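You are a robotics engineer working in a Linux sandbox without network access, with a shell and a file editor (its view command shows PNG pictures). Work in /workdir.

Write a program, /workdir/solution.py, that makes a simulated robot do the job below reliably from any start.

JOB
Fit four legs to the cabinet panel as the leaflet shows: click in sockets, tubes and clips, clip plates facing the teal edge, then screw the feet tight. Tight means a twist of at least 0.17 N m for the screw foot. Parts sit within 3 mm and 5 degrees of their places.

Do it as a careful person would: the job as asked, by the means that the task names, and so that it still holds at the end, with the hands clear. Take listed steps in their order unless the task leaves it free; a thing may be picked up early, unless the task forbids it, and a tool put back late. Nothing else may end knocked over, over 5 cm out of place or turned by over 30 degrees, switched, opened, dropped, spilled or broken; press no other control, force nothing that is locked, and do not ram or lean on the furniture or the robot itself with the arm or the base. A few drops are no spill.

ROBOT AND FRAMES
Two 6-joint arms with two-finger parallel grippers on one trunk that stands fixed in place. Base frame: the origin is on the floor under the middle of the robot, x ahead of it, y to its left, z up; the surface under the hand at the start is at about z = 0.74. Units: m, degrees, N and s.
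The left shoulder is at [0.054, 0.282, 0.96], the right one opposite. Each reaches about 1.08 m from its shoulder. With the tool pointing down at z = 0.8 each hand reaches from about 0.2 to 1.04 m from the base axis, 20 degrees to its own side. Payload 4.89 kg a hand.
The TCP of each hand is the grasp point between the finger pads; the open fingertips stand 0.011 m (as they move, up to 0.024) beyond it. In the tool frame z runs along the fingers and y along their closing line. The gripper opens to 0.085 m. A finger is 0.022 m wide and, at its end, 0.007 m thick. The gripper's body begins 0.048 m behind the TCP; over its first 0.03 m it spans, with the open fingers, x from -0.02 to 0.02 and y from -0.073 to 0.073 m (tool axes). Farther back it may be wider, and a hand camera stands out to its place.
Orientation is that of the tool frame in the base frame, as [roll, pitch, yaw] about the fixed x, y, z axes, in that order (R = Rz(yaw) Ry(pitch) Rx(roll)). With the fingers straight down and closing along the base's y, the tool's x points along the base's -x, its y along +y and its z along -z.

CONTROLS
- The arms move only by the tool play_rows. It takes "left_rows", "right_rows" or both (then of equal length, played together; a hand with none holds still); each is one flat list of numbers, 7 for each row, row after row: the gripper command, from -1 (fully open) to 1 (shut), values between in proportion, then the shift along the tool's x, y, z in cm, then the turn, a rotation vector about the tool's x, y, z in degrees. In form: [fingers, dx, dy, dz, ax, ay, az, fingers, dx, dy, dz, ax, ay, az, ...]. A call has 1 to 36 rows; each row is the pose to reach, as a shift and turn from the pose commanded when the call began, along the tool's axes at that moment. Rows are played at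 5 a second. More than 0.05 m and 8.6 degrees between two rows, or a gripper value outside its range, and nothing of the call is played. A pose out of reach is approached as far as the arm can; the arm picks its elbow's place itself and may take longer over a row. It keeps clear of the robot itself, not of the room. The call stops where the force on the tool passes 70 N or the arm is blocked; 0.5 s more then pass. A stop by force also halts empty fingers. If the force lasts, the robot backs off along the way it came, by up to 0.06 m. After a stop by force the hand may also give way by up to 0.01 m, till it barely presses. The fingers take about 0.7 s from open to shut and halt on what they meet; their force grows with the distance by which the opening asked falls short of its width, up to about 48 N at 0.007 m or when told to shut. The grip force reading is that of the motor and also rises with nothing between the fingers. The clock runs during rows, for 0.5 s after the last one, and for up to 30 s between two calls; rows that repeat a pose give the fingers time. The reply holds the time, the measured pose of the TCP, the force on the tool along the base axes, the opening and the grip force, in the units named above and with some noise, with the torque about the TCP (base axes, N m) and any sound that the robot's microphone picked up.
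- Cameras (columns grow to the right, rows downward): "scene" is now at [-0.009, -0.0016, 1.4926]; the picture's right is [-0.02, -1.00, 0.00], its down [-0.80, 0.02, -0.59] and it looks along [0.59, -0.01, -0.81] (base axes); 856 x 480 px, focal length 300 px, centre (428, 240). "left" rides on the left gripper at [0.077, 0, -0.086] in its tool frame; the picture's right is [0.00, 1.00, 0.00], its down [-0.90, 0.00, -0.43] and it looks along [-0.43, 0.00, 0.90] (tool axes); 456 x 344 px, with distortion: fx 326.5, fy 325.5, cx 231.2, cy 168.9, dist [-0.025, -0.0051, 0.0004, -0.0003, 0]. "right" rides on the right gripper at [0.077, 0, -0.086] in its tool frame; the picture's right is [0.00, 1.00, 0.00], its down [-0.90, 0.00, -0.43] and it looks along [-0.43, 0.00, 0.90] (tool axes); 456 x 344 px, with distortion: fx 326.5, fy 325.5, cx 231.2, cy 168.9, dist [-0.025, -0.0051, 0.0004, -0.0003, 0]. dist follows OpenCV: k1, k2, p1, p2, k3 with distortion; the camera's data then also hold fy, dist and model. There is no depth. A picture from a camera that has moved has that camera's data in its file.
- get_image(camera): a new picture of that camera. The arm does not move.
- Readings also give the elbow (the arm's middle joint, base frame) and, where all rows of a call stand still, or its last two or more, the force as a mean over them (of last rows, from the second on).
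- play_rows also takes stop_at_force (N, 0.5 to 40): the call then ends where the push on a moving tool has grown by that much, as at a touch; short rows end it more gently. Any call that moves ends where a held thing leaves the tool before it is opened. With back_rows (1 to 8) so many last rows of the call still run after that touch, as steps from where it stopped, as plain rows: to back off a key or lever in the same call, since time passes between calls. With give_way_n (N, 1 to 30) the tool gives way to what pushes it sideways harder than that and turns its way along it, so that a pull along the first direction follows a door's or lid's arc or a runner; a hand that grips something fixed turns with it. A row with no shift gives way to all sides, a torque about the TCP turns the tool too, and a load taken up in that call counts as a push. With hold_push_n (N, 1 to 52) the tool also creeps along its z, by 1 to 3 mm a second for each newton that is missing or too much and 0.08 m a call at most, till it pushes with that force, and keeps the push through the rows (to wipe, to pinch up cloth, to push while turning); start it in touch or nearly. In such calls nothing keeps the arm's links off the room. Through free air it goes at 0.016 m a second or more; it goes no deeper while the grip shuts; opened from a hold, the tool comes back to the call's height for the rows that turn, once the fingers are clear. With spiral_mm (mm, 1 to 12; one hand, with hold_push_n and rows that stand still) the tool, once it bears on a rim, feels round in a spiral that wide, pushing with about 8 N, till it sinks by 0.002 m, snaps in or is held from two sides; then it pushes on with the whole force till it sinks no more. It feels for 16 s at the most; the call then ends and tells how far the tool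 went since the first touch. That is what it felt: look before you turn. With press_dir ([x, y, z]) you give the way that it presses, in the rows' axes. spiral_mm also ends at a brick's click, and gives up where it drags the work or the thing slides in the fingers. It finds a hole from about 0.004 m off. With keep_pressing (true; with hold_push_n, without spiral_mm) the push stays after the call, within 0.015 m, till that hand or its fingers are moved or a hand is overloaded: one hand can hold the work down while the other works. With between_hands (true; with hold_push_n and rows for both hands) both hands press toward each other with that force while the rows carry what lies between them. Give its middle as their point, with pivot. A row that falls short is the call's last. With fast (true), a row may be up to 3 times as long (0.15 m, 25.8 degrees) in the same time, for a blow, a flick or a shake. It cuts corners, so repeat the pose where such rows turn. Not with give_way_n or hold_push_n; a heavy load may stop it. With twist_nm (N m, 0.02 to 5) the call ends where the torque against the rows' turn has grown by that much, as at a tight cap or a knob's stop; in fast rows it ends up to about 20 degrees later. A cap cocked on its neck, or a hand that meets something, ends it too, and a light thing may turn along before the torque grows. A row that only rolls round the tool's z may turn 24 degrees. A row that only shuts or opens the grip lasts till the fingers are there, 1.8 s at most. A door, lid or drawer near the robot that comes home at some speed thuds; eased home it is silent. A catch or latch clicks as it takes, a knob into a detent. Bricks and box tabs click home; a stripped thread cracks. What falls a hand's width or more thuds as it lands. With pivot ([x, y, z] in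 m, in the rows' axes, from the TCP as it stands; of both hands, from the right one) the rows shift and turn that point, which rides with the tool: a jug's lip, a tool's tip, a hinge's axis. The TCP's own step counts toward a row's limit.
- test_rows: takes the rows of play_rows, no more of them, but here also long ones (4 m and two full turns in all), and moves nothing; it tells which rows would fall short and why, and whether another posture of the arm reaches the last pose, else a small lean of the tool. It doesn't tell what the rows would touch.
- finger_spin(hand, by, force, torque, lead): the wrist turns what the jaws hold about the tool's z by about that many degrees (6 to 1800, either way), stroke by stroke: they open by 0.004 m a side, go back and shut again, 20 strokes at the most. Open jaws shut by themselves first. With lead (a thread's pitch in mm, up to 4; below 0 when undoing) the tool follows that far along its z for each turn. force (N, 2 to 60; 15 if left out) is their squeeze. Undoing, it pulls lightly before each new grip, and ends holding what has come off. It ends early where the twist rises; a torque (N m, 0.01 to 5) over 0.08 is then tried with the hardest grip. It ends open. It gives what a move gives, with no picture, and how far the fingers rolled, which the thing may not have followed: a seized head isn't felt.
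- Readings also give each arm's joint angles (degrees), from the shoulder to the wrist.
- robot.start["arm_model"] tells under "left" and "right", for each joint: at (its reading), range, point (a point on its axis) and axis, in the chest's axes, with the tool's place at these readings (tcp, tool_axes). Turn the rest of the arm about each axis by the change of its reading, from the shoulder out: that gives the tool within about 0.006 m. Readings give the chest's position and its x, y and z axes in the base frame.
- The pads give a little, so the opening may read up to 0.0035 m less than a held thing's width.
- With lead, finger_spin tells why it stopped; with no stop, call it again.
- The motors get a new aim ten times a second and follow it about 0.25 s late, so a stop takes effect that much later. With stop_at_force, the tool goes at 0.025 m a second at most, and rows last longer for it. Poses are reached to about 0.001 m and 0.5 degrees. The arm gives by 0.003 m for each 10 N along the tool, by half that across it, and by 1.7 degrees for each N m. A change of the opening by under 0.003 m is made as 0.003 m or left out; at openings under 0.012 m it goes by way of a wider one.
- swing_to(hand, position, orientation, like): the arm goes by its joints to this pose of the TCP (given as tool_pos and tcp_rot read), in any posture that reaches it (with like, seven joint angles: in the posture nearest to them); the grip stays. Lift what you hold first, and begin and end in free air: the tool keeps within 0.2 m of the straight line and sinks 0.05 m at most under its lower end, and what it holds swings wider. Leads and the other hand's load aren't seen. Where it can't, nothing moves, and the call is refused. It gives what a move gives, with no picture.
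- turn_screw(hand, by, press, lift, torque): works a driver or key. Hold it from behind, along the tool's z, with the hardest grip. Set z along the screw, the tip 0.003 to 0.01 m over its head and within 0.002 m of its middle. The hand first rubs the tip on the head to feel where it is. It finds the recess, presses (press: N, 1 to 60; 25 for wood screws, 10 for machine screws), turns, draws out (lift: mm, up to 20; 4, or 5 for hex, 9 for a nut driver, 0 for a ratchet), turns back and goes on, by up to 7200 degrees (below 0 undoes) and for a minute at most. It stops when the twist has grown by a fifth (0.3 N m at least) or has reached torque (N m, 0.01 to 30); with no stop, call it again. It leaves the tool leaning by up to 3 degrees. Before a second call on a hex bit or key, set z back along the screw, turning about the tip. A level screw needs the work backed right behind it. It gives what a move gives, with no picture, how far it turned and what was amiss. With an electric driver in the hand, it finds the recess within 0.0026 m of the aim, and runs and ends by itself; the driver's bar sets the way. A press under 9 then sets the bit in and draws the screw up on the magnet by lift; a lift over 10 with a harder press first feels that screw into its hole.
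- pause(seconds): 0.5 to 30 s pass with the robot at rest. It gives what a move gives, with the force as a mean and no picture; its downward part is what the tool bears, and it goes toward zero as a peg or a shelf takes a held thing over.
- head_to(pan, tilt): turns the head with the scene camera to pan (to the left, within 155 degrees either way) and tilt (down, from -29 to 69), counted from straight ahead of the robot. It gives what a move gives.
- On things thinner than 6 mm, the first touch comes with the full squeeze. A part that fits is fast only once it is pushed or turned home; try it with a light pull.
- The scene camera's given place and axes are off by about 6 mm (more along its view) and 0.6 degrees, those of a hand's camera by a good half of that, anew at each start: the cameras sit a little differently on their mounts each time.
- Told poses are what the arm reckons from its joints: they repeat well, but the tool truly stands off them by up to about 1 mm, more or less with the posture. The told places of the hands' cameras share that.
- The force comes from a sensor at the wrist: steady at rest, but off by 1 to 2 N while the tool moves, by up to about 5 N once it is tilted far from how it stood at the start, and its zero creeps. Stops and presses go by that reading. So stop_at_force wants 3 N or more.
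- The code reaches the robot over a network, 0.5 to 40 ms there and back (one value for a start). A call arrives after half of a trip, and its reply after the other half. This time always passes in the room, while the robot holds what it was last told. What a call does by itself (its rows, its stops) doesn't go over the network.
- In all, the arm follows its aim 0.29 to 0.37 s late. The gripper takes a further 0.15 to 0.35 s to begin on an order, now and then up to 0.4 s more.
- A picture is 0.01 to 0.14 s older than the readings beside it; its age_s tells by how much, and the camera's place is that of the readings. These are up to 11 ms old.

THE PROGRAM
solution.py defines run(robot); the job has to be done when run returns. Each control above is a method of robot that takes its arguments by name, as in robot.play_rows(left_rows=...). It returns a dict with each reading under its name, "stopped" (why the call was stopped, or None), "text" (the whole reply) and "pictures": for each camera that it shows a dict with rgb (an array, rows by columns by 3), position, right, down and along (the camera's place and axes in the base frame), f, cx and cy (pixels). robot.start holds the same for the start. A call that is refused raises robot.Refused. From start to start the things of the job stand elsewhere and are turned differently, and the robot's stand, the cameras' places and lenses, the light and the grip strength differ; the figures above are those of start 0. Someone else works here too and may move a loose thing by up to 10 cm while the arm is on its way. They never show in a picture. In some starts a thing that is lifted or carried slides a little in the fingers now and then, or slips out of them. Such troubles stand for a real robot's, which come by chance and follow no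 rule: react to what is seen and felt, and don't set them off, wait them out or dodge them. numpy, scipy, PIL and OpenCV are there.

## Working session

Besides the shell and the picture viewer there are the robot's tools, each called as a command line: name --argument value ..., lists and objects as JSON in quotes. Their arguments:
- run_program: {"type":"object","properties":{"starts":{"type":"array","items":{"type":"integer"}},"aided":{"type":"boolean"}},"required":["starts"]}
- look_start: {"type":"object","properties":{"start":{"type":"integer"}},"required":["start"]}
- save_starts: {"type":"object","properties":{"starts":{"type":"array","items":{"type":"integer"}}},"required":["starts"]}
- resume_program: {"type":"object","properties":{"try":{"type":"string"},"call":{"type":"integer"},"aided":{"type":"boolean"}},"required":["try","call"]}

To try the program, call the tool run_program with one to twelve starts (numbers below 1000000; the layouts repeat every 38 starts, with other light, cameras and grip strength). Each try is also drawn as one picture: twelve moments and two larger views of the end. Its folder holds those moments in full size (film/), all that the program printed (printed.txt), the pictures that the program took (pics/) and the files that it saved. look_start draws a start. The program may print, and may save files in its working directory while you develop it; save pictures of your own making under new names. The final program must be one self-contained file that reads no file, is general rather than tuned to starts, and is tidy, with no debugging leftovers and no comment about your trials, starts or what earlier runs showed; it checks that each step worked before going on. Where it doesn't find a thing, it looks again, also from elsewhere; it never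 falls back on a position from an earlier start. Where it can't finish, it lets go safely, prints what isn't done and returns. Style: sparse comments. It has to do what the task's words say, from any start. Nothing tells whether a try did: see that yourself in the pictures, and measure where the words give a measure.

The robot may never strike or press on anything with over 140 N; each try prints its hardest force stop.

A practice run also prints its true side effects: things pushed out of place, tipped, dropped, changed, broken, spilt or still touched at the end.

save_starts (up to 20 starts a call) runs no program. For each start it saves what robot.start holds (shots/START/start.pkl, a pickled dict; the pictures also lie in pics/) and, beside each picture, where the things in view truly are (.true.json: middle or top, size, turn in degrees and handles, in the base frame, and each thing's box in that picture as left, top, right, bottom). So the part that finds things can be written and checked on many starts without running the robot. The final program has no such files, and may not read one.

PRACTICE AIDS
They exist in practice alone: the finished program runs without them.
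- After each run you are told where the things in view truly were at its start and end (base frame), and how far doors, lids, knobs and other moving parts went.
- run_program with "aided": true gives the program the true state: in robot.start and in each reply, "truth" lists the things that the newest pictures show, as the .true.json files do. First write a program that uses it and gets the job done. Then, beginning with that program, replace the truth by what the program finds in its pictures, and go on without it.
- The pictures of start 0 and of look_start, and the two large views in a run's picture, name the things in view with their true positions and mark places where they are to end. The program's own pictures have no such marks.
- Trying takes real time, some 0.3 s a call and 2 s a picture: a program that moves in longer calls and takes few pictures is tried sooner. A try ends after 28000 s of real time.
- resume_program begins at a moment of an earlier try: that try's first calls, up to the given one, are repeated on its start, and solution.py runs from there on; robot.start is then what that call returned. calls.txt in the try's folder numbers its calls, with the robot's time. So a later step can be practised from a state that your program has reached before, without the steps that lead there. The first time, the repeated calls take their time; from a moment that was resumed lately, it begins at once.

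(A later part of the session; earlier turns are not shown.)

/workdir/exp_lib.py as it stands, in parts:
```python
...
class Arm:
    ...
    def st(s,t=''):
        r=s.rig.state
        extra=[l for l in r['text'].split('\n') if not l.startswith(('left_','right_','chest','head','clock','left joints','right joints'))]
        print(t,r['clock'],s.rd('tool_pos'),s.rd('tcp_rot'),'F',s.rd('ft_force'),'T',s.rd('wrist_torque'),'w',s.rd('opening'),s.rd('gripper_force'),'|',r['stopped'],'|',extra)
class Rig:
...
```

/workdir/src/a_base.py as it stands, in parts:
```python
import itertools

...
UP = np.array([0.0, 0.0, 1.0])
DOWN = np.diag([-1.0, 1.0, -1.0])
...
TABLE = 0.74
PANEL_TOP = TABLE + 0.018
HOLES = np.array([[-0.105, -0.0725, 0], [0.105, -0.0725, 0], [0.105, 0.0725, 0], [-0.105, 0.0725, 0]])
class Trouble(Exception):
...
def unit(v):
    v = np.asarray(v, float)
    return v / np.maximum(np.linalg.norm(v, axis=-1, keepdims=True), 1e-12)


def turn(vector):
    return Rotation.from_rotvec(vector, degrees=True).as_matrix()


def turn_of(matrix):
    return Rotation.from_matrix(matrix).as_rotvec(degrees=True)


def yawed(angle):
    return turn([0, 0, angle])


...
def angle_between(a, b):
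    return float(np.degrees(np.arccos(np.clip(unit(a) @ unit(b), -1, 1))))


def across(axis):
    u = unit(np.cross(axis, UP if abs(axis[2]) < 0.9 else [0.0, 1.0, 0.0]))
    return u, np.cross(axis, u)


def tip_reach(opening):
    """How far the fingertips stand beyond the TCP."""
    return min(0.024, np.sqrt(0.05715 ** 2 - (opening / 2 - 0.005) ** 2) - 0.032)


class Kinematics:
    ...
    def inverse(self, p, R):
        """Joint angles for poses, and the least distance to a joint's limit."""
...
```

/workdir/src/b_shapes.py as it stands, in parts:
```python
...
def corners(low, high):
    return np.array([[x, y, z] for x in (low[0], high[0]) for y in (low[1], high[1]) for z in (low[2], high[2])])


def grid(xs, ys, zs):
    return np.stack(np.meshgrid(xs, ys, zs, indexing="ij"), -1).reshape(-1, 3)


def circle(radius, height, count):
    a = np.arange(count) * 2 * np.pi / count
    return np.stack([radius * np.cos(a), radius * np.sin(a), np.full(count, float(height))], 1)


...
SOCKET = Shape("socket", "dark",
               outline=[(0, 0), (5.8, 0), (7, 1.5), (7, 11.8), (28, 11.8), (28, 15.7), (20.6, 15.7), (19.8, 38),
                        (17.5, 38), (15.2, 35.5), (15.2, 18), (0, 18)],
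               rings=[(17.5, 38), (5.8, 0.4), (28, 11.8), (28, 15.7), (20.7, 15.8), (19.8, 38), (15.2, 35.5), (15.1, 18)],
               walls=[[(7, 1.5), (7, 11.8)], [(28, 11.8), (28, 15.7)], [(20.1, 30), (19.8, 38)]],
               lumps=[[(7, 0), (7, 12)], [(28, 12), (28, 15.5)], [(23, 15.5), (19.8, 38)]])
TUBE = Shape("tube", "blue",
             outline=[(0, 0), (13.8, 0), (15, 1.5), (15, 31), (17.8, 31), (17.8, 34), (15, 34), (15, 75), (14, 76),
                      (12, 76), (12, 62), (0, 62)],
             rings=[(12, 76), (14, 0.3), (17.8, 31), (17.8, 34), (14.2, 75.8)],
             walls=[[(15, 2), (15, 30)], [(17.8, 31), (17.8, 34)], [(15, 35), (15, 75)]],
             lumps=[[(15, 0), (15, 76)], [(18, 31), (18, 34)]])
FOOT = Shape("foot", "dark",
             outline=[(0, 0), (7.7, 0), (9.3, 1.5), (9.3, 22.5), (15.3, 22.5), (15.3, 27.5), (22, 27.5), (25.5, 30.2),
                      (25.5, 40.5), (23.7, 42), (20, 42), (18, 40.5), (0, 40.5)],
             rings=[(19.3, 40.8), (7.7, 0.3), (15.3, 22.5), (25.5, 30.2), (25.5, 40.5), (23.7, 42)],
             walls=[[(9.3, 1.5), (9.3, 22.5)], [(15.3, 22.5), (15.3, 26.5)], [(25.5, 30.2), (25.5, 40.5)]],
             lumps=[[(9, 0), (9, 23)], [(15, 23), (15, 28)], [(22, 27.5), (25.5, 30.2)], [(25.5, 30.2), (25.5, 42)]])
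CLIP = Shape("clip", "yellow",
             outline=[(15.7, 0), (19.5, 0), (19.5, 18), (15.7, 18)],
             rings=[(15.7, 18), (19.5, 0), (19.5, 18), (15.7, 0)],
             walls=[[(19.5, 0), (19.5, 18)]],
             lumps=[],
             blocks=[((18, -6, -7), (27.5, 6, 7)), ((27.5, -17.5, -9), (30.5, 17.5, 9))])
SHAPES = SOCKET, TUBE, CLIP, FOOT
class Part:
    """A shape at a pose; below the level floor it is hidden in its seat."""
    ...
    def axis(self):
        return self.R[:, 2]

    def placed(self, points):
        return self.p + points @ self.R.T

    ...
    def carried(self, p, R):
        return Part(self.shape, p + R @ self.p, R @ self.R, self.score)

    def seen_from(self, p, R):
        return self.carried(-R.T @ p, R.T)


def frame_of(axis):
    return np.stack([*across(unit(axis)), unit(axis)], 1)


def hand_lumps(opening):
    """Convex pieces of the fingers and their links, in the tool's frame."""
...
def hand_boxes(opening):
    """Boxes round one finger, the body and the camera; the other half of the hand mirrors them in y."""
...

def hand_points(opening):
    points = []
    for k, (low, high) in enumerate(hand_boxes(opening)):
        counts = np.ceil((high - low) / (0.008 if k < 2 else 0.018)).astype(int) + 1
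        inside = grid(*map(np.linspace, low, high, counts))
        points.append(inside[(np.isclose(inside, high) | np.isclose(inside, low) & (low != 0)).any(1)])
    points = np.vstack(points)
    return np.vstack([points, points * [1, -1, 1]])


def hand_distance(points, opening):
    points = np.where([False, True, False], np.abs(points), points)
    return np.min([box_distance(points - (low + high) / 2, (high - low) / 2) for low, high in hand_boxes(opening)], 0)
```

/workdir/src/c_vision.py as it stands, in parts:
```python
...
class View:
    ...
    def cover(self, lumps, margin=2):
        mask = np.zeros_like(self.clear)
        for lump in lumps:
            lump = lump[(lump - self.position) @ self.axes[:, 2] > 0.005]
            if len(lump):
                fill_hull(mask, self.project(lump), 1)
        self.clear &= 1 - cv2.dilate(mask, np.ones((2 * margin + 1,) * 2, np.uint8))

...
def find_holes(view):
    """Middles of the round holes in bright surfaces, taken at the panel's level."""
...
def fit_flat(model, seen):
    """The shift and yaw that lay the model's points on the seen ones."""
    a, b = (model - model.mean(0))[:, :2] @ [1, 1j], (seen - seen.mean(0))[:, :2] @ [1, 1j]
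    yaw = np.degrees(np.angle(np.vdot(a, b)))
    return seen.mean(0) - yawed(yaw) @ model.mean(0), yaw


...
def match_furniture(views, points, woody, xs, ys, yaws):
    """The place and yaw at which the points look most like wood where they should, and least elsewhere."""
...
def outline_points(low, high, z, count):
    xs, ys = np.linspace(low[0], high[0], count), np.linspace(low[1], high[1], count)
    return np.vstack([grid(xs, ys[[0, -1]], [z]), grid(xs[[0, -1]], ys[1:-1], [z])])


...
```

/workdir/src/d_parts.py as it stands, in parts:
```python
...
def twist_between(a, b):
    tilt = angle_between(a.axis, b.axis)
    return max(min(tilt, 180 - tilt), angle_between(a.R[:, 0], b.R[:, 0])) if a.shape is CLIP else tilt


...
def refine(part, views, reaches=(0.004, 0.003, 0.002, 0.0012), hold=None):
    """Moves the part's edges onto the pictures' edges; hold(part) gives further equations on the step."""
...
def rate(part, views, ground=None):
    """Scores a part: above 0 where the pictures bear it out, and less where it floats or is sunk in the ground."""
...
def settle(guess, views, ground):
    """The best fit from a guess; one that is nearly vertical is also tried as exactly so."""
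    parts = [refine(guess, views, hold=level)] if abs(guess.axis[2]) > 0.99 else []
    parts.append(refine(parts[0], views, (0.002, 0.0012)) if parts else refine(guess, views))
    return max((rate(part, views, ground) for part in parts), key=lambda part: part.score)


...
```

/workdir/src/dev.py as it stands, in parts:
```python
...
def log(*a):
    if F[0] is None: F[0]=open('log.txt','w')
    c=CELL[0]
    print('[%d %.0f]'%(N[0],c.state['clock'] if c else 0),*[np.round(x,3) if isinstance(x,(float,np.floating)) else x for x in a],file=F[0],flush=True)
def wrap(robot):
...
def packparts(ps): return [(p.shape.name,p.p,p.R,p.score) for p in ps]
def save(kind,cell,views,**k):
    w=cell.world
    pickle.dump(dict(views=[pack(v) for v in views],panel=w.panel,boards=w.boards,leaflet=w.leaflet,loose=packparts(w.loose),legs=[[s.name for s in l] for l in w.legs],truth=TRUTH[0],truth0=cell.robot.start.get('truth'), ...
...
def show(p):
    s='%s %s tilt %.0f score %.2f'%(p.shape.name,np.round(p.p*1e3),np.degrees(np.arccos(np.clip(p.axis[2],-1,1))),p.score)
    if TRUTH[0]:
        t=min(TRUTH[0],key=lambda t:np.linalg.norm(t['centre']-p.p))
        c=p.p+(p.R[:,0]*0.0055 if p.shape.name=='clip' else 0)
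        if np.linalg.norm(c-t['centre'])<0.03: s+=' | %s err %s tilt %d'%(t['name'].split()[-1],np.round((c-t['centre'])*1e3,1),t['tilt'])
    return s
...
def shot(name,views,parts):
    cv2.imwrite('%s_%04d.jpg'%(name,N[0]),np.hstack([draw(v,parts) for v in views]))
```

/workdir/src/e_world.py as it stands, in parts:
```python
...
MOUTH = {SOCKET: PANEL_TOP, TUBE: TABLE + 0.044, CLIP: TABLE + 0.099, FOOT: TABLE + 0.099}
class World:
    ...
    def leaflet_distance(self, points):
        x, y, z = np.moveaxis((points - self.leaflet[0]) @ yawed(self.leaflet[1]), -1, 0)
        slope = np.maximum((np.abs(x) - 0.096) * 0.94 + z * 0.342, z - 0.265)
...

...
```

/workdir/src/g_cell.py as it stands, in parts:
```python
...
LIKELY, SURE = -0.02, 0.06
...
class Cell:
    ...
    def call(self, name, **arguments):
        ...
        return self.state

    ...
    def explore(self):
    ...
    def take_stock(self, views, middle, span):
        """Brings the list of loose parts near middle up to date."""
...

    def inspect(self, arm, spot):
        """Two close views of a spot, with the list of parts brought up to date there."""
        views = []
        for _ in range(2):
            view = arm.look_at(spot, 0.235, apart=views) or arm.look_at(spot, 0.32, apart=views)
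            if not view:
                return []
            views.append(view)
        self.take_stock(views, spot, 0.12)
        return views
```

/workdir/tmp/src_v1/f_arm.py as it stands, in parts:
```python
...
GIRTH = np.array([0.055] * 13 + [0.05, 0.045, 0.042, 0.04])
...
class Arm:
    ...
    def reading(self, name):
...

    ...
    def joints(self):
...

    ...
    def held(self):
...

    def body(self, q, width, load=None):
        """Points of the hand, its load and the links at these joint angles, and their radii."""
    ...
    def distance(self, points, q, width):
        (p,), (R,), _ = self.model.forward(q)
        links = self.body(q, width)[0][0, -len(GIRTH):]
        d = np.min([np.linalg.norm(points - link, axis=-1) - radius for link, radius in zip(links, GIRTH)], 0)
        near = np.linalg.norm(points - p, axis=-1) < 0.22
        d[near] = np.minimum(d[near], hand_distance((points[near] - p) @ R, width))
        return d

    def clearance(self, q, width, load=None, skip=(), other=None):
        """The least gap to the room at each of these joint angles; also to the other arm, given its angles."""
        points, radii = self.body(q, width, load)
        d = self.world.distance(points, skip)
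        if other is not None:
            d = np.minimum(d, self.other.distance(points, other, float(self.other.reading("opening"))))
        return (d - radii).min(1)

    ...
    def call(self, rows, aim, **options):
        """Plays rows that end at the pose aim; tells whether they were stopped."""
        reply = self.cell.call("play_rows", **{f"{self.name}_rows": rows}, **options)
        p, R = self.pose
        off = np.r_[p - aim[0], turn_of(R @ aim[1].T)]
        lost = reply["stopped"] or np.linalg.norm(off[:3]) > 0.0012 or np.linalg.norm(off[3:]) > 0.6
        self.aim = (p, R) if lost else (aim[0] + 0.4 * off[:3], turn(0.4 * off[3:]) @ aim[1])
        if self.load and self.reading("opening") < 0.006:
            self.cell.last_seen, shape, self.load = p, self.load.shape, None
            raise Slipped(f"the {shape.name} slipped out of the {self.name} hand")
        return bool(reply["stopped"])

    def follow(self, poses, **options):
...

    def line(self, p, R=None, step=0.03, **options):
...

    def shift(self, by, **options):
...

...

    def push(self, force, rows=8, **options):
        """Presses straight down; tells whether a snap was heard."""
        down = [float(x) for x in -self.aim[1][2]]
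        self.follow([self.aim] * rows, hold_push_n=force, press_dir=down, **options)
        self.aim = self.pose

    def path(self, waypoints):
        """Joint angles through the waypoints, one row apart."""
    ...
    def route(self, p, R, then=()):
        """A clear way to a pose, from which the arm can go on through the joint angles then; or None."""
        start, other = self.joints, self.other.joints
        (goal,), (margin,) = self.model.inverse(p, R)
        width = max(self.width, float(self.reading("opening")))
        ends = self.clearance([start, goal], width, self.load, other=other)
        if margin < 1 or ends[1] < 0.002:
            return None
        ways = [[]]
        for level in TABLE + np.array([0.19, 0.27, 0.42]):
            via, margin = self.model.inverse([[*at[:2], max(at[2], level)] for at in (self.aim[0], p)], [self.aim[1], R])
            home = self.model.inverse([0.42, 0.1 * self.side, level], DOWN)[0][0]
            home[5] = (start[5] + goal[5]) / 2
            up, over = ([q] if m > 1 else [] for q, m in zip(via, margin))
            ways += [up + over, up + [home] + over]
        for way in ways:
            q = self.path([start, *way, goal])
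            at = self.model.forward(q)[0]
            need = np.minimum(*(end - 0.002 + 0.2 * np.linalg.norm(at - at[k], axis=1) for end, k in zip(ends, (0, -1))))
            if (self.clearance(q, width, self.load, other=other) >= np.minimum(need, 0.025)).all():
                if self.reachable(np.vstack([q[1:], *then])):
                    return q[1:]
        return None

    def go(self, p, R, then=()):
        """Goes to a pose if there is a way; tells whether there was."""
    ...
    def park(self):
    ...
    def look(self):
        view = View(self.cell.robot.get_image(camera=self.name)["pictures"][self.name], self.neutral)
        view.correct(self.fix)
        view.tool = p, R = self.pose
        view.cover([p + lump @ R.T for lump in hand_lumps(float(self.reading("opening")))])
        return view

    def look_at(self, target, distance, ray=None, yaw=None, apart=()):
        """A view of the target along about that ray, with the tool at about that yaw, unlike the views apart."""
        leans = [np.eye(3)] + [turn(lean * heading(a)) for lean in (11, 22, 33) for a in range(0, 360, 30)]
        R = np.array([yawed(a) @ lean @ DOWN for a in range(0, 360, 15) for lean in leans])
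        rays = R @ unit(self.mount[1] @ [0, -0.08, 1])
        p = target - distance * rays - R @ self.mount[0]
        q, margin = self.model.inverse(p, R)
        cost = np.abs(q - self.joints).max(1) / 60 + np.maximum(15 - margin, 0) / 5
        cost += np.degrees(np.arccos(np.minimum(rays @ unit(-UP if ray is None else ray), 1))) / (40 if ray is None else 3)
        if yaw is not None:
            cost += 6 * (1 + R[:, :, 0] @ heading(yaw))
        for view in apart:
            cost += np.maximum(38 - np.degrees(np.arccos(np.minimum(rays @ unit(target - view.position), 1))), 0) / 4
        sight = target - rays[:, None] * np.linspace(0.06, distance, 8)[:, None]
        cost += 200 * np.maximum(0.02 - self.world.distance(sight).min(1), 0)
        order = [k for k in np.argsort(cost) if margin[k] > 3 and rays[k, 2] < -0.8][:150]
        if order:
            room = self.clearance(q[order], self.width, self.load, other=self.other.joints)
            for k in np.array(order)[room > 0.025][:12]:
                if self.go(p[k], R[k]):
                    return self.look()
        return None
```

```bash
cd /workdir; cat > src/h_grips.py <<'E'
from g_cell import *  # DEV

SPARE = 0.014
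STANDOFF = 0.07
# Where on its axis a part is gripped, how far the fingertips go past that and the width there (mm),
# and the range of angles between the fingers and the way the part goes in.
STATIONS = {SOCKET: [(30, 10, 40, 0, 15), (31, 7.5, 40, 30, 90), (13.7, 8, 56, 60, 180)],
            TUBE: [(60, 16, 30, 0, 30), (62, 8, 30, 45, 135), (47, 8, 30, 75, 105), (14, 8, 30, 45, 180)],
            CLIP: [(9, 6.5, 39, 0, 90)],
            FOOT: [(35, 8, 51, 0, 135), (9, 7, 18.6, 75, 180)]}


def tool_for(part, load):
    """The tool's pose at which its load lies on the part."""
    R = part.R @ load.R.T
    return part.p - R @ load.p, R


def variants(part, step=15):
    """The part in all the attitudes that look the same."""
    if part.shape is CLIP:
        frames = [part.R, part.R @ turn([180, 0, 0])]
    else:
        frames = [frame_of(part.axis) @ yawed(a) for a in range(0, 360, step)]
    return [Part(part.shape, part.p, R, part.score) for R in frames]


def lean_of(load):
    return angle_between(-load.axis, UP)


class Grip:
    """A way to hold a shape; it is final if the part can be fitted in it."""

    def __init__(self, shape, station, beyond, width, lean, spin):
        R = turn([0, 180 - lean, 0]) @ yawed(spin)
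        self.load = Part(shape, (tip_reach(width) - beyond) * UP - R[:, 2] * (station - shape.half), R)
        self.width, self.final = width, abs(lean) <= 30
        self.cost = (lean / 30) ** 2 + abs(np.sin(np.radians(spin))) if self.final else None

    def price(self):
        if self.cost is None:
            room = max((gap for gap, _, _ in meetings(self.load, self.width, 30)), default=0)
            self.cost = 2.5 + max(0, 0.012 - room) / 0.003 if room > 0.002 else np.inf
        return self.cost


@functools.cache
def grips(shape):
    found = [Grip(shape, station / 1000, beyond / 1000, width / 1000, lean, spin)
             for station, beyond, width, low, high in STATIONS[shape]
             for lean in range(-165, 181, 15) if low <= abs(lean) <= high
             for spin in ((0, 15, -15, 180, 165, -165) if shape is CLIP else (0,))]
    return [grip for grip in found if grip.load.distance(hand_points(grip.width)).min() > -0.001]


def hands_gap(p, R, width, other_width):
    """The least gap between a hand that comes in to this pose of the other's frame, and the other as it leaves."""
    points = p + hand_points(width + SPARE) @ R.T
    coming = np.vstack([points - back * R[:, 2] for back in (0, 0.025)])
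    going = np.vstack([points + back * UP for back in (0, 0.025)])
    return min(hand_distance(coming, other_width).min(), hand_distance(going, other_width + SPARE).min())


def meetings(load, width, step=15, leans=1):
    """How the other hand can take a load over: the gap between the hands, its grip, and the load turned to suit."""
    return [(hands_gap(*tool_for(variant, grip.load), grip.width, width), grip, variant)
            for grip in grips(load.shape) if grip.final and lean_of(grip.load) < leans and grip.cost < 1.01
            for variant in variants(load, step)]


def reach(arm, poses):
    """Joint angles at the first of several arrays of poses, and a cost for how awkward all of them are."""
    q, margins = zip(*(arm.model.inverse(p, R) for p, R in poses))
    margin = np.min(margins, 0)
    margin[np.ptp([angles[:, 5] for angles in q], axis=0) > 90] = 0
    return q[0], np.where(margin > 2, np.maximum(12 - margin, 0) / 8 + np.abs(q[0] - arm.joints).max(1) / 250, np.inf)


def hand_room(world, p, R, width, skip=()):
    return world.distance(p[:, None] + hand_points(width) @ R.transpose(0, 2, 1), skip).min(1)


def pick_options(world, arms, part):
    """Ways to pick a part up, the best first: cost, arm, grip, opening, and the part turned to suit."""
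    options = []
    for grip in grips(part.shape):
        ways = [(variant, *tool_for(variant, grip.load)) for variant in variants(part)]
        ways = [way for way in ways if way[2][2, 2] < -0.62]
        if not ways or grip.price() == np.inf:
            continue
        turned, p, R = zip(*ways)
        p, R = np.array(p), np.array(R)
        z = R[:, :, 2]
        cost = grip.price() + (np.degrees(np.arccos(np.minimum(-z[:, 2], 1))) / 28) ** 2
        shut = hand_room(world, p, R, grip.width, (part,))
        awkward = [reach(arm, [(p - STANDOFF * z, R), (p, R), (p + 0.06 * UP, R)])[1] for arm in arms]
        for spare, extra in ((SPARE, 0), (0.008, 0.5)):
            room = np.min([shut] + [hand_room(world, p - back * z, R, grip.width + spare, (part,)) for back in (0, 0.015, 0.035)], 0)
            tight = np.maximum(0.007 - room, 0) / 0.003 + np.maximum(0.0015 - room, 0) / 0.0005
            for arm, more in zip(arms, awkward):
                abroad = 0.5 * (arm.side * (part.p[1] - world.panel[0][1]) < 0)
                options += [(total, arm, grip, grip.width + spare, variant) for total, variant, gap
                            in zip(cost + tight + more + extra + abroad, turned, room) if total < np.inf and gap > -0.004]
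    return sorted(options, key=lambda option: option[0])


def handover_options(world, giver):
    """Ways to hand the giver's load over, the best first: the giver's pose, the taker's grip, and the turned load."""
    taker, options = giver.other, []
    found = meetings(giver.load, giver.gap)
    if max(gap for gap, _, _ in found) < 0.006:
        found = meetings(giver.load, giver.gap, leans=31)
    found.sort(key=lambda way: way[1].cost * 0.003 - min(way[0], 0.015))
    stances = np.array([yawed(a) @ turn([b, 0, 0]) @ turn([0, c, 0])
                        for a in (0, 25, -25, 50, -50) for b in (0, 22, -22) for c in range(0, 360, 30)])
    level = max([TABLE + 0.13] + [part.p[2] + 0.12 for part in world.fitted])
    places = grid([0.38, 0.46, 0.54], [0], [level, level + 0.06, level + 0.14])
    for gap, grip, variant in [way for way in found if way[0] > 0.002][:16]:
        p, R = tool_for(variant, grip.load)
        y = -giver.side * unit(UP - R[:, 2] + 1e-3 * across(UP)[0])
        z = unit(np.cross(y, np.cross(-UP - R[:, 2] + 1e-3, y)))
        Rg = np.tile(stances @ np.stack([np.cross(y, z), y, z]), (len(places), 1, 1))
        at = np.repeat(places, len(stances), 0)
        pg = at - Rg @ variant.p
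        pt, Rt = pg + Rg @ p, Rg @ R
        qg, cost = reach(giver, [(pg, Rg), (pg - 0.06 * Rg[:, :, 2], Rg)])
        qt, more = reach(taker, [(pt, Rt), (pt - STANDOFF * Rt[:, :, 2], Rt)])
        cost += more + grip.cost + max(0, 0.015 - gap) / 0.003 + 6 * (at[:, 2] - level)
        cost += np.maximum(Rg[:, 2, 2] + 0.7, 0) + np.maximum(Rt[:, 2, 2] + 0.7, 0)
        options += [(cost[k], qg[k], qt[k], (pg[k], Rg[k]), grip, variant) for k in np.argsort(cost)[:60] if cost[k] < np.inf]
    for _, qg, qt, pose, grip, variant in sorted(options, key=lambda option: option[0]):
        if giver.clearance(qg, giver.gap + SPARE, giver.load)[0] > 0.025 and taker.clearance(qt, grip.width + SPARE)[0] > 0.025:
            links = taker.body(qt, grip.width)[0][0, -len(GIRTH):]
            if (giver.distance(links, qg, giver.gap) - GIRTH).min() > 0.03:
                yield pose, grip, variant


def hover_pose(seat, load):
    """Over the seat and back a little, so that the hand's camera sees both the load and the seat."""
    p, R = tool_for(seat, load)
    over = MOUTH[seat.shape] + 0.03 - (seat.p[2] - seat.shape.half)
    return p + over * UP - 0.04 * unit(R[:, 0] * [1, 1, 0]), R


def fit_options(world, arm, leg):
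    """Attitudes in which the arm's load can be fitted, the best first, each as the part in its seat."""
    load = arm.load
    seats = [seat for seat in variants(world.seated(load.shape, leg)) if tool_for(seat, load)[1][2, 2] < -0.77]
    if not seats:
        return []
    (p, R), hover = ([np.array(x) for x in zip(*(pose(seat, load) for seat in seats))] for pose in (tool_for, hover_pose))
    _, cost = reach(arm, [hover, (p, R), (p - 0.05 * R[:, :, 2], R)])
    room = np.minimum(hand_room(world, p, R, arm.gap + SPARE), hand_room(world, p, R, arm.gap))
    cost += 20 * np.maximum(0.04 - hand_room(world, *hover, arm.gap), 0) + R[:, 2, 0]
    return [seats[k] for k in np.argsort(cost) if cost[k] < np.inf and room[k] > 0]
E
cat > src/i_job.py <<'E'
from h_grips import *  # DEV

PITCH = 0.003
TIGHT = 0.28
# How far a part's lower end sinks below the mouth before it counts as entered, and the opening that presses on its rim.
ENTERED = {SOCKET: 0.0035, TUBE: 0.009, CLIP: 0.012, FOOT: 0.007}
PRESSING = {SOCKET: 0.03, TUBE: 0.02, CLIP: 0.033}


class Job(Cell):
    """Fetches the parts and fits them."""

    def __init__(self, robot):
        super().__init__(robot)
        self.misses, self.doubts = [], []

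    def fit(self, shape, leg):
        for _ in range(8):
            try:
                arm = self.fetch(shape)
                for _ in range(3):
                    self.measure(arm, [arm.look()])
                    if fit_options(self.world, arm, leg):
                        break
                    arm = self.hand_over(arm)
                self.insert(arm, leg)
                self.world.legs[leg].append(shape)
                if self.check_legs(arm)[leg]:
                    return self.screw(arm, leg) if shape is FOOT else None
                self.world.legs[leg].pop()
                raise Trouble(f"the {shape.name} isn't seen in its place")
            except Trouble as trouble:
                dev.log('TROUBLE', trouble)  # DEV
                if shape in self.world.legs[leg]:
                    raise
                reason = trouble
                self.let_go()
        raise reason

    def fetch(self, shape):
        """Picks up a part of that shape; returns the arm that holds it."""
        world = self.world
        for _ in range(10):
            stock = [part for part in world.loose if part.shape is shape] or self.search(shape)
            part = min(stock, key=lambda part: self.tries_at(part) + (part.score < SURE) + (part.axis[2] < 0.9) * 0.5)
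            views = self.inspect(part.p)
            found = [other for other in world.loose if other.shape is shape and np.linalg.norm(other.p - part.p) < 0.04]
            self.misses.append((part.p, None))
            if not views:
                world.loose = [other for other in world.loose if other is not part]
            elif not found:
                self.last_seen = part.p
            else:
                arm = self.pick(min(found, key=lambda other: np.linalg.norm(other.p - part.p)), views)
                if arm:
                    return arm
        raise Trouble(f"no {shape.name} could be picked up")

    def tries_at(self, part, R=None):
        near = [tried for p, tried in self.misses if np.linalg.norm(p - part.p) < 0.02]
        return sum(tried is None if R is None else tried is not None and np.linalg.norm(turn_of(tried.T @ R)) < 25 for tried in near)

    def pick(self, part, views):
        world = self.world
        options = pick_options(world, self.arms, part)[:300]
        options.sort(key=lambda way: way[0] + 1.5 * self.tries_at(part, tool_for(way[4], way[2].load)[1]))
        for cost, arm, grip, opening, part_turned in options[:25]:
            p, R = tool_for(part_turned, grip.load)
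            arm.other.park()
            arm.width = opening
            if arm.go(p - STANDOFF * R[:, 2], R, arm.model.inverse([p, p + 0.06 * UP], [R, R])[0]):
                break
        else:
            dev.log('NO PICK', len(options))  # DEV
            return None
        dev.log('pick', arm.name, dev.show(part), 'cost', cost, 'lean', lean_of(grip.load), 'w', opening, 'tilt', angle_between(R[:, 2], -UP))  # DEV
        view = arm.look()
        fresh = settle(part_turned, views + [view], world.ground)
        there = rate(refine(fresh, [view], (0.002,)), [view])
        dev.log('   fresh', dev.show(fresh), 'there', there.score)  # DEV
        if there.score < -0.1 or np.linalg.norm(fresh.p - part.p) > 0.006 or twist_between(fresh, part_turned) > 15:
            dev.shot('moved', [view], [fresh])  # DEV
            return None
        self.misses.append((part.p, R))
        if not self.close_on(arm, fresh, grip):
            arm.grip(opening)
            arm.back_off(STANDOFF)
            return None
        world.loose.remove(part)
        arm.shift(0.02 * UP, step=0.007)
        arm.shift(0.06 * UP)
        return arm

    def close_on(self, arm, part, grip):
        """Goes in from the standoff and shuts the fingers; tells whether they hold the part as planned."""
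        p, R = tool_for(part, grip.load)
        arm.line(p - 0.045 * R[:, 2], R)
        if arm.line(p, R, step=0.005, stop_at_force=8) and np.linalg.norm(arm.pose[0] - p) > 0.004:
            dev.log('   BLOCKED', arm.pose[0] - p)  # DEV
            return False
        arm.grip(0)
        arm.gap = float(arm.reading("opening"))
        dev.log('   gap', arm.gap, arm.reading('ft_force'))  # DEV
        if not -0.004 < arm.gap - grip.width < 0.003:
            return False
        arm.load = part.seen_from(*arm.pose)
        arm.load.p[1] = grip.load.p[1]
        return True

    def measure(self, arm, views):
        """Finds how the load sits between the fingers now."""
        p, R = arm.pose
        pad, y = p + 0.013 * R[:, 2], R[:, 1]
        slack = 0.06 if arm.gap > 0.046 else 0.02

        def fit(load, sure):
            expected = load.carried(p, R)

            def hold(part):
                centre = part.p + part.axis * ((pad - part.p) @ part.axis)
                rows = np.vstack([np.r_[y, np.cross(centre - part.p, y)] / 0.0003, np.r_[0, 0, 0, np.cross(part.axis, y)] / slack,
                                  np.eye(6) / np.repeat([0.002, 0.03], 3) * sure])
                return rows, np.r_[(pad - centre) @ y / 0.0003, -part.axis @ y / slack, (expected.p - part.p) / 0.002 * sure,
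                                   np.radians(turn_of(expected.R @ part.R.T)) / 0.03 * sure]

            return rate(refine(expected, views, (0.003, 0.002, 0.001, 0.0007), hold), views)

        load = arm.load
        best, loose = fit(load, 1), fit(load, 0.2)
        if loose.score > best.score + 0.02:
            best = loose
        if best.score < SURE:
            pivot = 0.013 * UP
            starts = [load.carried(pivot + [x, 0, z] - turn([0, a, 0]) @ pivot, turn([0, a, 0]))
                      for a in (0, 12, -12, 25, -25, 40, -40) for x, z in ((0, 0), (0, 0.006), (0, 0.012), (0.006, 0), (-0.006, 0))]
            rival = max((fit(start, 0.2) for start in starts), key=lambda part: part.score)
            if rival.score > best.score + 0.04:
                best = rival
        arm.load = best.seen_from(p, R)
        dev.measured(self, arm, views, load, best)  # DEV

    def hand_over(self, giver):
        """Passes the load to the other hand, in a grip that it can be fitted in; returns that arm."""
        taker = giver.other
        taker.park()
        for pose, grip, variant in itertools.islice(handover_options(self.world, giver), 0, 60, 3):
            if not giver.go(*pose):
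                continue
            giver.load, first = variant, giver.look()
            self.measure(giver, [first])
            p, R = tool_for(giver.held, grip.load)
            taker.width = grip.width + SPARE
            dev.log('handover', pose[0], 'z', pose[1][:, 2], R[:, 2], 'lean', lean_of(grip.load))  # DEV
            if taker.go(p - STANDOFF * R[:, 2], R, taker.model.inverse(p, R)[0]):
                break
        else:
            raise Trouble(f"the {giver.load.shape.name} can't be handed over")
        self.measure(giver, [giver.look(), taker.look()])
        if hands_gap(*tool_for(giver.load, grip.load), grip.width, giver.gap) < 0.001 or not self.close_on(taker, giver.held, grip):
            taker.grip(grip.width + SPARE)
            taker.back_off(STANDOFF)
            taker.park()
            return giver
        giver.release()
        giver.back_off(0.06)
        giver.park()
        return taker

    def aim_at(self, arm, leg):
        """Hovers by the leg and looks; returns the load as it will sit there."""
        world, shape = self.world, arm.load.shape
        arm.other.park()
        for _ in range(3):
            for seat in fit_options(world, arm, leg)[:12]:
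                p, R = tool_for(seat, arm.load)
                if arm.go(*hover_pose(seat, arm.load), arm.model.inverse(p, R)[0]):
                    break
            else:
                break
            view = arm.look()
            self.measure(arm, [view])
            view.cover([arm.held.placed(shape.hull)], 4)
            seen = self.sight([view], leg)
            dev.log('aim', arm.name, leg, seen, None if seen is None else (seen - world.hole(leg)) * 1e3)  # DEV
            if seen is None or np.linalg.norm(seen - world.hole(leg)) > 0.005:
                self.check_legs(arm)
            elif np.linalg.norm(turn_of(tool_for(seat, arm.load)[1].T @ R)) < 12:
                seat.p[:2] = seen[:2]
                return seat
        raise Trouble(f"the {shape.name} can't be brought to its place")

    def enter(self, arm, seat):
        """Lowers the load into its seat, feeling for it if need be; tells whether it went in."""
        shape = seat.shape
        p, R = tool_for(seat, arm.load)
        mouth = p + (MOUTH[shape] - seat.p[2] + shape.half) * UP
        entered = lambda: self.snapped or arm.pose[0][2] < mouth[2] - ENTERED[shape]
        self.snapped = False
        arm.line(mouth + 0.02 * UP, R)
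        arm.line(mouth + 0.005 * UP, R, step=0.008)
        arm.line(p, R, step=0.003, stop_at_force=4)
        dev.log('   touch', (arm.pose[0] - mouth) * 1e3, arm.reading('ft_force'))  # DEV
        if not entered():
            arm.push(15 if shape is SOCKET else 8)
            dev.log('   nudge', (arm.pose[0] - mouth) * 1e3, arm.reading('ft_force'))  # DEV
        if not entered():
            arm.push(15 if shape is SOCKET else 10, spiral_mm=4)
            dev.log('   SPIRAL', (arm.pose[0] - mouth) * 1e3, arm.reading('ft_force'))  # DEV
        if entered():
            return True
        arm.line(np.array([*arm.aim[0][:2], mouth[2] + 0.03]), step=0.01)
        return False

    def insert(self, arm, leg):
        shape = arm.load.shape
        for _ in range(3):
            seat = self.aim_at(arm, leg)
            if self.enter(arm, seat):
                break
        else:
            raise Trouble(f"the {shape.name} doesn't go in")
        straight = lean_of(arm.load) < 8
        for force in (6,) if shape is FOOT else (24, 38) if straight and shape is not CLIP else (20,):
            if not self.snapped:
                arm.push(force, 12)
                dev.log('   push', force, (arm.held.p - seat.p) * 1e3, arm.reading('ft_force'), self.snapped)  # DEV
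        seat.p[:2] = arm.held.p[:2]
        arm.release()
        if shape is not FOOT and not self.snapped:
            self.press(arm, seat, straight)
            if not self.snapped:
                self.doubts.append(f"no click was heard from the {shape.name} of leg {leg + 1}")
        arm.back_off(0.06)

    def stand_over(self, arm, at, width):
        """Brings the hand, pointing down, to a place."""
        arm.width = width
        yaw = np.degrees(np.arctan2(-arm.aim[1][1, 0], -arm.aim[1][0, 0]))
        for extra in (0, 30, -30, 60, -60, 90, -90, 135, -135, 180):
            R = yawed(yaw + extra) @ DOWN
            if arm.go(at, R, arm.model.inverse(at - 0.04 * UP, R)[0]):
                return
        raise Trouble(f"the {arm.name} hand can't get over the leg")

    def press(self, arm, seat, straight):
        """Pushes a part home with the fingertips on its rim."""
        width = PRESSING[seat.shape]
        above = seat.p + (seat.shape.half + tip_reach(width) + 0.008) * UP
        if straight:
            arm.line(above, turn(np.degrees(np.cross(arm.aim[1][:, 2], -UP))) @ arm.aim[1], step=0.01)
        else:
            arm.back_off(0.05)
            self.stand_over(arm, above + 0.04 * UP, arm.width)
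            arm.line(above, step=0.01)
        arm.grip(width)
        arm.shift(-0.014 * UP, step=0.003, stop_at_force=4)
        for force in (30, 42, 52, 52):
            if not self.snapped:
                arm.push(force, 12)
                dev.log('   press', force, (arm.pose[0] - above) * 1e3 + 8 * UP, arm.reading('ft_force'), self.snapped)  # DEV
        arm.shift(0.005 * UP)
        arm.grip(width + SPARE)

    def screw(self, arm, leg):
        """Turns a foot in stroke by stroke, tightens it, and feels whether it is down."""
        seat = self.world.seated(FOOT, leg)
        home = seat.p + 0.028 * UP
        self.stand_over(arm, home + 0.06 * UP, 0.066)
        q = arm.joints
        for sweep in (165, 120, 80, 45):
            ends = np.linspace(-sweep, sweep, 25) * arm.model.sign
            circuit = np.c_[np.tile(arm.model.inverse(home, arm.aim[1])[0][0][:5], (25, 1)), ends]
            if arm.clearance(circuit, 0.066, other=arm.other.joints).min() > 0.005:
                break
        gone = 0.0
        for _ in range(int(2200 / sweep / 2) + 1):
            arm.roll(-sweep - arm.joints[5] * arm.model.sign)
            height = max(0.009 - PITCH * gone / 360, 0.002)
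            arm.line(np.array([*arm.aim[0][:2], home[2] + height]), step=0.012, stop_at_force=10 if gone == 0 else None)
            arm.grip(0)
            if abs(arm.reading("opening") - 0.051) > 0.004:
                raise Trouble("the foot isn't between the fingers")
            before = arm.joints[5]
            seated = arm.roll(2 * sweep, PITCH, twist_nm=0.15)
            gone += abs(arm.joints[5] - before)
            dev.log('   stroke', gone, arm.reading('wrist_torque'), arm.reading('ft_force'), arm.pose[0] - home)  # DEV
            tight = seated and self.tighten(arm)
            arm.grip(0.066)
            if tight:
                break
        else:
            raise Trouble(f"the foot of leg {leg + 1} doesn't get tight")
        arm.line(home + 0.025 * UP, step=0.015)
        arm.grip(0.03)
        arm.shift(-0.02 * UP, step=0.002, stop_at_force=4)
        proud = arm.pose[0][2] - tip_reach(0.03) - seat.p[2] - FOOT.half
        dev.log('   proud', proud * 1e3)  # DEV
        arm.back_off(0.06)
        if proud > 0.003:
            self.doubts.append(f"the foot of leg {leg + 1} is tight but not down")
        self.check_legs(arm)

    def tighten(self, arm):
        for _ in range(25):
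            if arm.reading("wrist_torque")[2] > TIGHT:
                return True
            if arm.joints[5] * arm.model.sign > 170:
                break
            arm.roll(3)
            dev.log('     twist', arm.reading('wrist_torque')[2])  # DEV
        return False

    def put_down(self, arm):
        """Sets the load down on a free spot."""
        world = self.world
        spots = world.panel[0] * [1, 1, 0] + grid(np.arange(-0.16, 0.2, 0.02), arm.side * np.arange(0.2, 0.5, 0.02), [0])
        spots[:, 2] = world.height(spots)
        rings = spots[:, None] + np.vstack([circle(0.02, 0, 6), circle(0.05, 0, 12)])
        level = np.ptp(world.height(rings), axis=1) < 0.001
        room = np.minimum(world.distance(spots + 0.07 * UP), world.distance(spots + 0.035 * UP) + 0.035) + 0.05 * level
        room -= 0.1 * np.maximum(0.42 - spots[:, 0], 0)
        for k, yaw in itertools.product(np.argsort(-room)[:40:4], (0, 90, -90)):
            R = yawed(yaw) @ DOWN
            drop = -(arm.load.placed(arm.load.shape.hull) @ R[2]).min()
            p = spots[k] + max(drop, 0.024) * UP
            if arm.go(p + 0.06 * UP, R, arm.model.inverse(p, R)[0]):
                arm.line(p - 0.003 * UP, step=0.004, stop_at_force=4)
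                break
        self.last_seen = arm.held.p
        arm.release()
        arm.back_off(0.07)

    def let_go(self):
        for arm in self.arms:
            try:
                if arm.pose[0][2] < TABLE + 0.15:
                    arm.shift(0.05 * UP, step=0.01, stop_at_force=15)
                if arm.load:
                    arm.other.park()
                    self.put_down(arm)
            except Trouble as trouble:
                dev.log('TROUBLE in let_go', trouble)  # DEV
                continue


def run(robot):
    dev.wrap(robot)  # DEV
    job = Job(robot)
    steps = [(shape, leg) for shape in SHAPES for leg in range(2 if shape is CLIP else 4)]
    try:
        job.explore()
        while steps:
            dev.log('STEP', steps[0][0].name, steps[0][1])  # DEV
            job.fit(*steps[0])
            steps.pop(0)
    except (Trouble, robot.Refused) as trouble:
        print(f"Stopped: {trouble}.")
        print("Not done:", ", ".join(f"{shape.name} of leg {leg + 1}" for shape, leg in steps))
        job.let_go()
    for arm in job.arms:
        try:
            arm.park()
        except Trouble as trouble:
            print(trouble)
    for doubt in job.doubts:
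        print(f"Not confirmed: {doubt}.")
    if not steps and not job.doubts:
        print("All four legs are fitted and their feet are tight.")
E
python - <<'E'
def sub(f,a,b,n=1):
    s=open(f).read(); assert a in s,(f,a); open(f,'w').write(s.replace(a,b,n))
sub('src/a_base.py',"import itertools","import functools\nimport itertools")
f='src/b_shapes.py'
sub(f,"def hand_points(opening):","@functools.lru_cache(64)\ndef hand_points(opening):")
f='src/f_arm.py'
sub(f,"""        d[near] = np.minimum(d[near], hand_distance((points[near] - p) @ R, width))
""","""        local = (points[near] - p) @ R
        d[near] = np.minimum(d[near], hand_distance(local, width))
        if self.load:
            d[near] = np.minimum(d[near], self.load.distance(local))
""")
sub(f,'''    def clearance(self, q, width, load=None, skip=(), other=None):''','''    def clearance(self, q, width, load=None, other=None, floor=TABLE):''')
sub(f,"d = self.world.distance(points, skip)","d = np.minimum(self.world.distance(points), points[..., 2] - floor)")
sub(f,"""        ends = self.clearance([start, goal], width, self.load, other=other)
        if margin < 1 or ends[1] < 0.002:
            return None
""","""        if margin < 1 or self.clearance(goal, width, self.load, other)[0] < 0.002:
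            return None
        ends = self.clearance([start, goal], width, self.load, other, TABLE + 0.07)
""")
sub(f,"(self.clearance(q, width, self.load, other=other) >=","(self.clearance(q, width, self.load, other, TABLE + 0.07) >=")
sub(f,'''        if self.load and self.reading("opening") < 0.006:''','''        if self.load and self.reading("opening") < min(0.012, self.gap - 0.008):''')
sub(f,'''    def push(self, force, rows=8, **options):
        """Presses straight down; tells whether a snap was heard."""
''','''    def back_off(self, distance):
        self.shift(-distance * self.aim[1][:, 2], step=0.02)

    def release(self):
        self.load = None
        self.grip(self.gap + 0.014)

    def roll(self, angle, pitch=0.0, **options):
        p, R = self.aim
        angles = np.linspace(0, angle, int(abs(angle) / 20) + 2)[1:]
        return self.follow([(p + pitch * a / 360 * R[:, 2], R @ yawed(a)) for a in [*angles, angle]], **options)

    def push(self, force, rows=8, **options):
''')
sub(f,"""        reply = self.cell.call("play_rows", **{f"{self.name}_rows": rows}, **options)""","""        options = {name: value for name, value in options.items() if value is not None}
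        reply = self.cell.call("play_rows", **{f"{self.name}_rows": rows}, **options)""")
sub(f,"""        view.cover([p + lump @ R.T for lump in hand_lumps(float(self.reading("opening")))])
""","""        view.cover([p + lump @ R.T for lump in hand_lumps(float(self.reading("opening")))])
        p, R = self.other.pose
        view.cover([p + corners(*box) * [1, s, 1] @ R.T for box in hand_boxes(float(self.other.reading("opening")))[:2] for s in (1, -1)
                    if np.linalg.norm(p - view.position) < 0.4])
""")
sub(f,"""                    return self.look()
""","""                    view = self.look()
                    view.cover([self.held.placed(self.load.shape.hull)] if self.load else [], 4)
                    return view
""")
f='src/g_cell.py'
s=open(f).read()
a=s.index('    def inspect')
s=s[:a]+'''    def inspect(self, spot, distance=0.235, span=0.12):
        """Views of a spot, with the list of parts brought up to date there; more than two if a part there is in doubt."""
        views = []
        for arm in sorted(self.arms, key=lambda arm: arm.side * (self.world.panel[0][1] - spot[1])):
            arm.other.park()
            while len(views) < 4:
                view = arm.look_at(spot, distance, apart=views) or arm.look_at(spot, distance + 0.09, apart=views)
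                if not view:
                    break
                views.append(view)
                if len(views) > 1:
                    self.take_stock(views, spot, span)
                    scores = [part.score for part in self.world.loose if np.linalg.norm(part.p - spot) < 0.03]
                    if min(scores, default=SURE if len(views) > 2 or span > 0.12 else 0) >= SURE:
                        return views
            if len(views) > 1:
                return views
        return []

    def search(self, shape):
        """Looks over the table, first where a part went missing, till parts of that shape turn up."""
        world = self.world
        x, y, _ = world.panel[0]
        spots = list(grid([max(x - 0.19, 0.27), x + 0.02, x + 0.22], y + np.arange(-0.66, 0.67, 0.22), [TABLE + 0.02]))
        spots.sort(key=lambda spot: abs(abs(spot[1] - y) - 0.33) + (spot[0] - x) * 0.5)
        if self.last_seen is not None:
            spots.insert(0, np.array([*self.last_seen[:2], TABLE + 0.02]))
            spots.sort(key=lambda spot: np.linalg.norm((spot - self.last_seen)[:2]))
        for spot in spots:
            if world.leaflet_distance(spot) > 0:
                dev.log('search', shape.name, spot)  # DEV
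                self.inspect(spot, 0.36, 0.22)
                found = [part for part in world.loose if part.shape is shape]
                if found:
                    self.last_seen = None
                    return found
        raise Trouble(f"no {shape.name} is to be found")

    def sight(self, views, leg):
        """Where a leg's hole, or the top part that stands in it, is seen; None if it isn't."""
        hole, shapes = self.world.hole(leg), self.world.legs[leg]
        if not shapes:
            found = [at for view in views for at in find_holes(view) if np.linalg.norm(at - hole) < 0.02]
            return np.mean(found, 0) if found else None
        seat = self.world.seated(shapes[-1], leg)
        shifts = grid(*[np.arange(-0.012, 0.013, 0.004)] * 2, [0])
        for offsets in np.zeros((1, 3)), shifts:
            guesses = [Part(seat.shape, seat.p + offset, seat.R, floor=seat.floor) for offset in offsets]
            part = max((rate(refine(guess, views, hold=upright), views) for guess in guesses), key=lambda part: part.score)
            dev.sighted(self, views, leg, part)  # DEV
            if part.score > (0.02 if len(offsets) == 1 else -0.06):
                return np.array([*part.p[:2], PANEL_TOP])
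        return None

    def check_legs(self, arm):
        """Brings the panel's pose up to date; tells for each leg whether its top part is seen in place."""
        world, views = self.world, []
        for distance in (0.31, 0.38, 0.44):
            view = arm.look_at(world.panel[0] + 0.02 * UP, distance, apart=views[-1:])
            if not view:
                continue
            views.append(view)
            if len(views) > 1:
                p, yaw, score = match_panel(views, *world.panel)
                if score > 0.5 and (np.linalg.norm(p - world.panel[0]) > 0.008 or abs(yaw - world.panel[1]) > 4):
                    world.panel = p, yaw
            seen = {leg: self.sight(views, leg) for leg in range(4)}
            legs = [leg for leg in seen if seen[leg] is not None]
            if len(legs) >= 3:
                places = np.array([seen[leg] for leg in legs])
                p, yaw = fit_flat(HOLES[legs], places)
                misses = np.linalg.norm(p + HOLES[legs] @ yawed(yaw).T - places, axis=1)
                dev.log('legs', legs, misses * 1e3, (p - world.panel[0]) * 1e3, wrap(yaw - world.panel[1]))  # DEV
                if misses.max() < 0.004:
                    world.panel = p, world.panel[1] + wrap(yaw - world.panel[1])
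                    if len(legs) == 4 or len(views) > 1:
                        return [leg in legs for leg in range(4)]
        raise Trouble("the panel's legs aren't seen")
'''
open(f,'w').write(s)
open('src/c_vision.py','a').write('''

def match_panel(views, p, yaw):
    """The panel's pose by its outline, up to some way from where it stood."""
    inside = grid(np.linspace(-0.14, 0.14, 9), np.linspace(-0.108, 0.108, 7), [0.018])
    outside = outline_points((-0.163, -0.137), (0.163, 0.13), 0.009, 14)
    near = np.arange(-0.13, 0.131, 0.013)
    p, yaw, score = match_furniture(views, np.vstack([inside, outside]), np.r_[-np.ones(len(inside)), np.ones(len(outside))],
                                    p[0] + near, p[1] + near, yaw + np.arange(-40, 41, 5))
    return np.array([*p[:2], PANEL_TOP]), yaw, score
''')
open('src/dev.py','a').write('''
def measured(cell,arm,views,old,best):
    import a_base as A
    d=(arm.load.p-old.p)*1e3; a=A.turn_of(arm.load.R@old.R.T)
    log('   held',arm.name,len(views),show(best),'shift',d.round(1),'turn',a.round(1))
    save('held',cell,views,old=packparts([old]),best=packparts([best]),pose=arm.pose,gap=arm.gap)
    shot('held',views,[best])
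def sighted(cell,views,leg,part):
    if part.score<0.05: log('      sight',leg,show(part)); shot('sight%d'%leg,views,[part])
''')
E
cat > solution.py <<'E'
import sys
sys.path.insert(0,'/workdir/src')
from i_job import *
E
cat > tmp/t7.py <<'E'
import sys; sys.path.insert(0,'tmp')
from t3 import *
from i_job import *
class Rb: pass
for d in sorted(glob.glob('runs/01[56]*'))[:int(sys.argv[1])]:
    s=int(d.split('start')[1]); rb=Rb(); rb.start=pickle.load(open(f'shots/{s}/start.pkl','rb'))
    D,w,V=load(sorted(glob.glob(d+'/stock*.pkl'))[-1])
    c=Job(rb); c.world.__dict__.update(w.__dict__); out=[]; t0=time.time()
    for part in c.world.loose:
        o=pick_options(c.world,c.arms,part)
        if not o: out.append('NONE '+dev.show(part)); continue
        cost,arm,grip,op,v=o[0]; p,R=tool_for(v,grip.load)
        t='%s%d:%.1f/%d/%d'%(part.shape.name[0],angle_between(part.axis,UP),cost,lean_of(grip.load),angle_between(R[:,2],-UP))
        arm.load,arm.gap=grip.load,grip.width
        if not grip.final:
            h=next(handover_options(c.world,arm),None); t+='H' if h else ' NOHAND'
        else: t+='' if all(fit_options(c.world,arm,l) for l in range(2)) else ' NOFIT'
        arm.load=None; out.append(t)
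    print(s,'%.0fs'%(time.time()-t0),' '.join(out))
E
python tmp/t7.py 13
```

```text
11 12s s6:0.2/0/6 t90:2.7/90/0H f92:6.0/90/2H s1:0.2/0/1 c1:1.9/0/1 f5:0.5/0/5 t89:2.8/90/0H s109:2.9/104/4H t82:5.7/89/7H t133:2.6/135/1H f55:2.9/29/27 s0:0.1/0/0 f1:1.2/0/1 c1:4.6/0/1 t90:2.8/90/0H
0 13s f55:2.0/30/25 s1:0.4/0/1 t91:4.1/90/15H s1:0.2/0/1 c1:2.4/0/1 t0:0.1/0/0 f177:2.6/180/2 NOHAND s5:0.2/0/5 t89:4.6/89/0H f178:2.6/180/1 NOHAND f2:1.1/0/2 c3:2.7/0/3 s0:0.2/0/0 t90:2.6/90/0H
1 10s t89:2.7/89/0H f0:0.1/0/0 s1:0.1/0/1 s1:0.1/0/1 t89:4.5/90/15H f0:0.1/0/0 c1:1.9/0/1 s0:0.2/0/0 t90:6.0/104/14H f178:3.1/165/13H s109:2.8/104/4H f164:2.6/165/1H t0:0.1/0/0 c0:9.8/15/15
12 9s f57:2.2/30/27 s0:0.2/0/0 t75:3.3/75/0H t89:2.8/90/0H s0:0.2/0/0 f5:0.2/0/5 c1:3.0/0/1 t75:3.3/75/0H f2:0.6/0/2 s3:0.4/0/3 f1:1.2/0/1 s0:0.2/0/0 c2:4.3/0/2 t90:5.4/90/0H
14 11s f176:2.6/180/3 NOHAND t90:4.7/90/15H f2:0.1/0/2 s0:0.2/0/0 s0:0.4/0/0 t90:5.4/89/0H f15:0.5/15/6 c2:2.8/0/2 t103:6.3/104/1H f57:2.7/29/27 c1:1.9/0/1 s109:3.0/104/15H t90:4.0/89/15H s0:0.2/0/0
2 11s s109:2.9/104/4H f9:0.9/0/9 t89:3.2/89/0H t1:0.1/0/1 s0:0.2/0/0 f179:2.6/180/0 NOHAND c0:2.0/0/0 s4:0.3/0/4 f1:0.2/0/1 t91:5.5/89/1H f2:1.2/0/2 s0:0.2/0/0 c1:2.8/0/1 t90:2.8/90/0H
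22 8s f4:0.1/0/4 t89:4.8/90/15H s1:0.7/0/1 s0:0.7/0/0 f0:1.0/0/0 c0:1.9/0/0 t0:0.1/0/0 t82:6.5/89/16H f1:0.3/0/1 s5:0.2/0/5 f1:1.0/0/1 c1:1.8/0/1 s0:0.4/0/0
3 9s t88:3.0/75/13H s0:0.2/0/0 s3:0.2/0/3 f5:0.2/0/5 f6:0.2/0/6 c1:2.4/0/1 t89:4.3/90/15H s0:0.7/0/0 t89:2.7/89/0H f0:0.2/0/0 f14:2.0/15/0 t90:3.5/90/0H c1:2.0/0/1 s0:0.2/0/0
30 10s s0:0.5/0/0 t91:11.0/90/1H f57:2.8/29/27 s1:0.2/0/1 f2:1.0/0/2 c0:11.5/14/15 t90:2.9/90/0H f57:4.0/29/29 t89:5.8/105/15H f121:2.6/120/1H s1:0.6/15/15 c1:2.7/0/1 s1:0.2/0/1 f4:1.0/0/4 t90:9.4/120/41H
32 11s s27:1.2/15/13 t90:2.7/89/0H f1:0.3/0/1 s109:2.7/104/4H t0:0.2/0/0 c2:2.0/0/2 f178:2.6/180/1 NOHAND t103:3.2/105/1H s0:0.1/0/0 f14:0.4/15/1 s109:2.8/104/4H t0:0.1/0/0 f12:9.7/15/3 c1:2.3/0/1
34 10s s6:0.7/0/6 s1:0.1/0/1 f7:0.2/0/7 t90:2.8/90/0H c1:2.1/0/1 f177:2.6/180/2 NOHAND t82:3.7/75/7H f57:2.2/30/27 s0:0.1/0/0 f12:5.1/15/3 s0:0.1/0/0 t90:4.4/90/15H c1:2.8/0/1
5 11s t84:2.7/89/5H f56:4.5/14/42 s109:2.7/104/4H s3:0.2/0/3 t89:4.9/89/15H c1:2.4/0/1 f178:2.6/180/1 NOHAND s27:1.3/29/2 f0:0.6/0/0 t89:10.6/89/30H s1:0.2/0/1 c0:2.1/0/0 f0:0.9/0/0 t90:2.8/90/0H
7 10s t91:3.1/89/1H s1:0.8/0/1 f6:0.3/0/6 s109:2.8/104/4H t91:4.3/90/15H f0:1.0/0/0 c1:14.6/0/1 s25:1.1/15/12 t90:6.4/104/20H f57:3.0/30/29 s109:2.7/104/4H t0:0.1/0/0 f10:8.7/15/5 c0:8.4/15/14 f21:1.8/14/10 f58:2.7/30/34
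```

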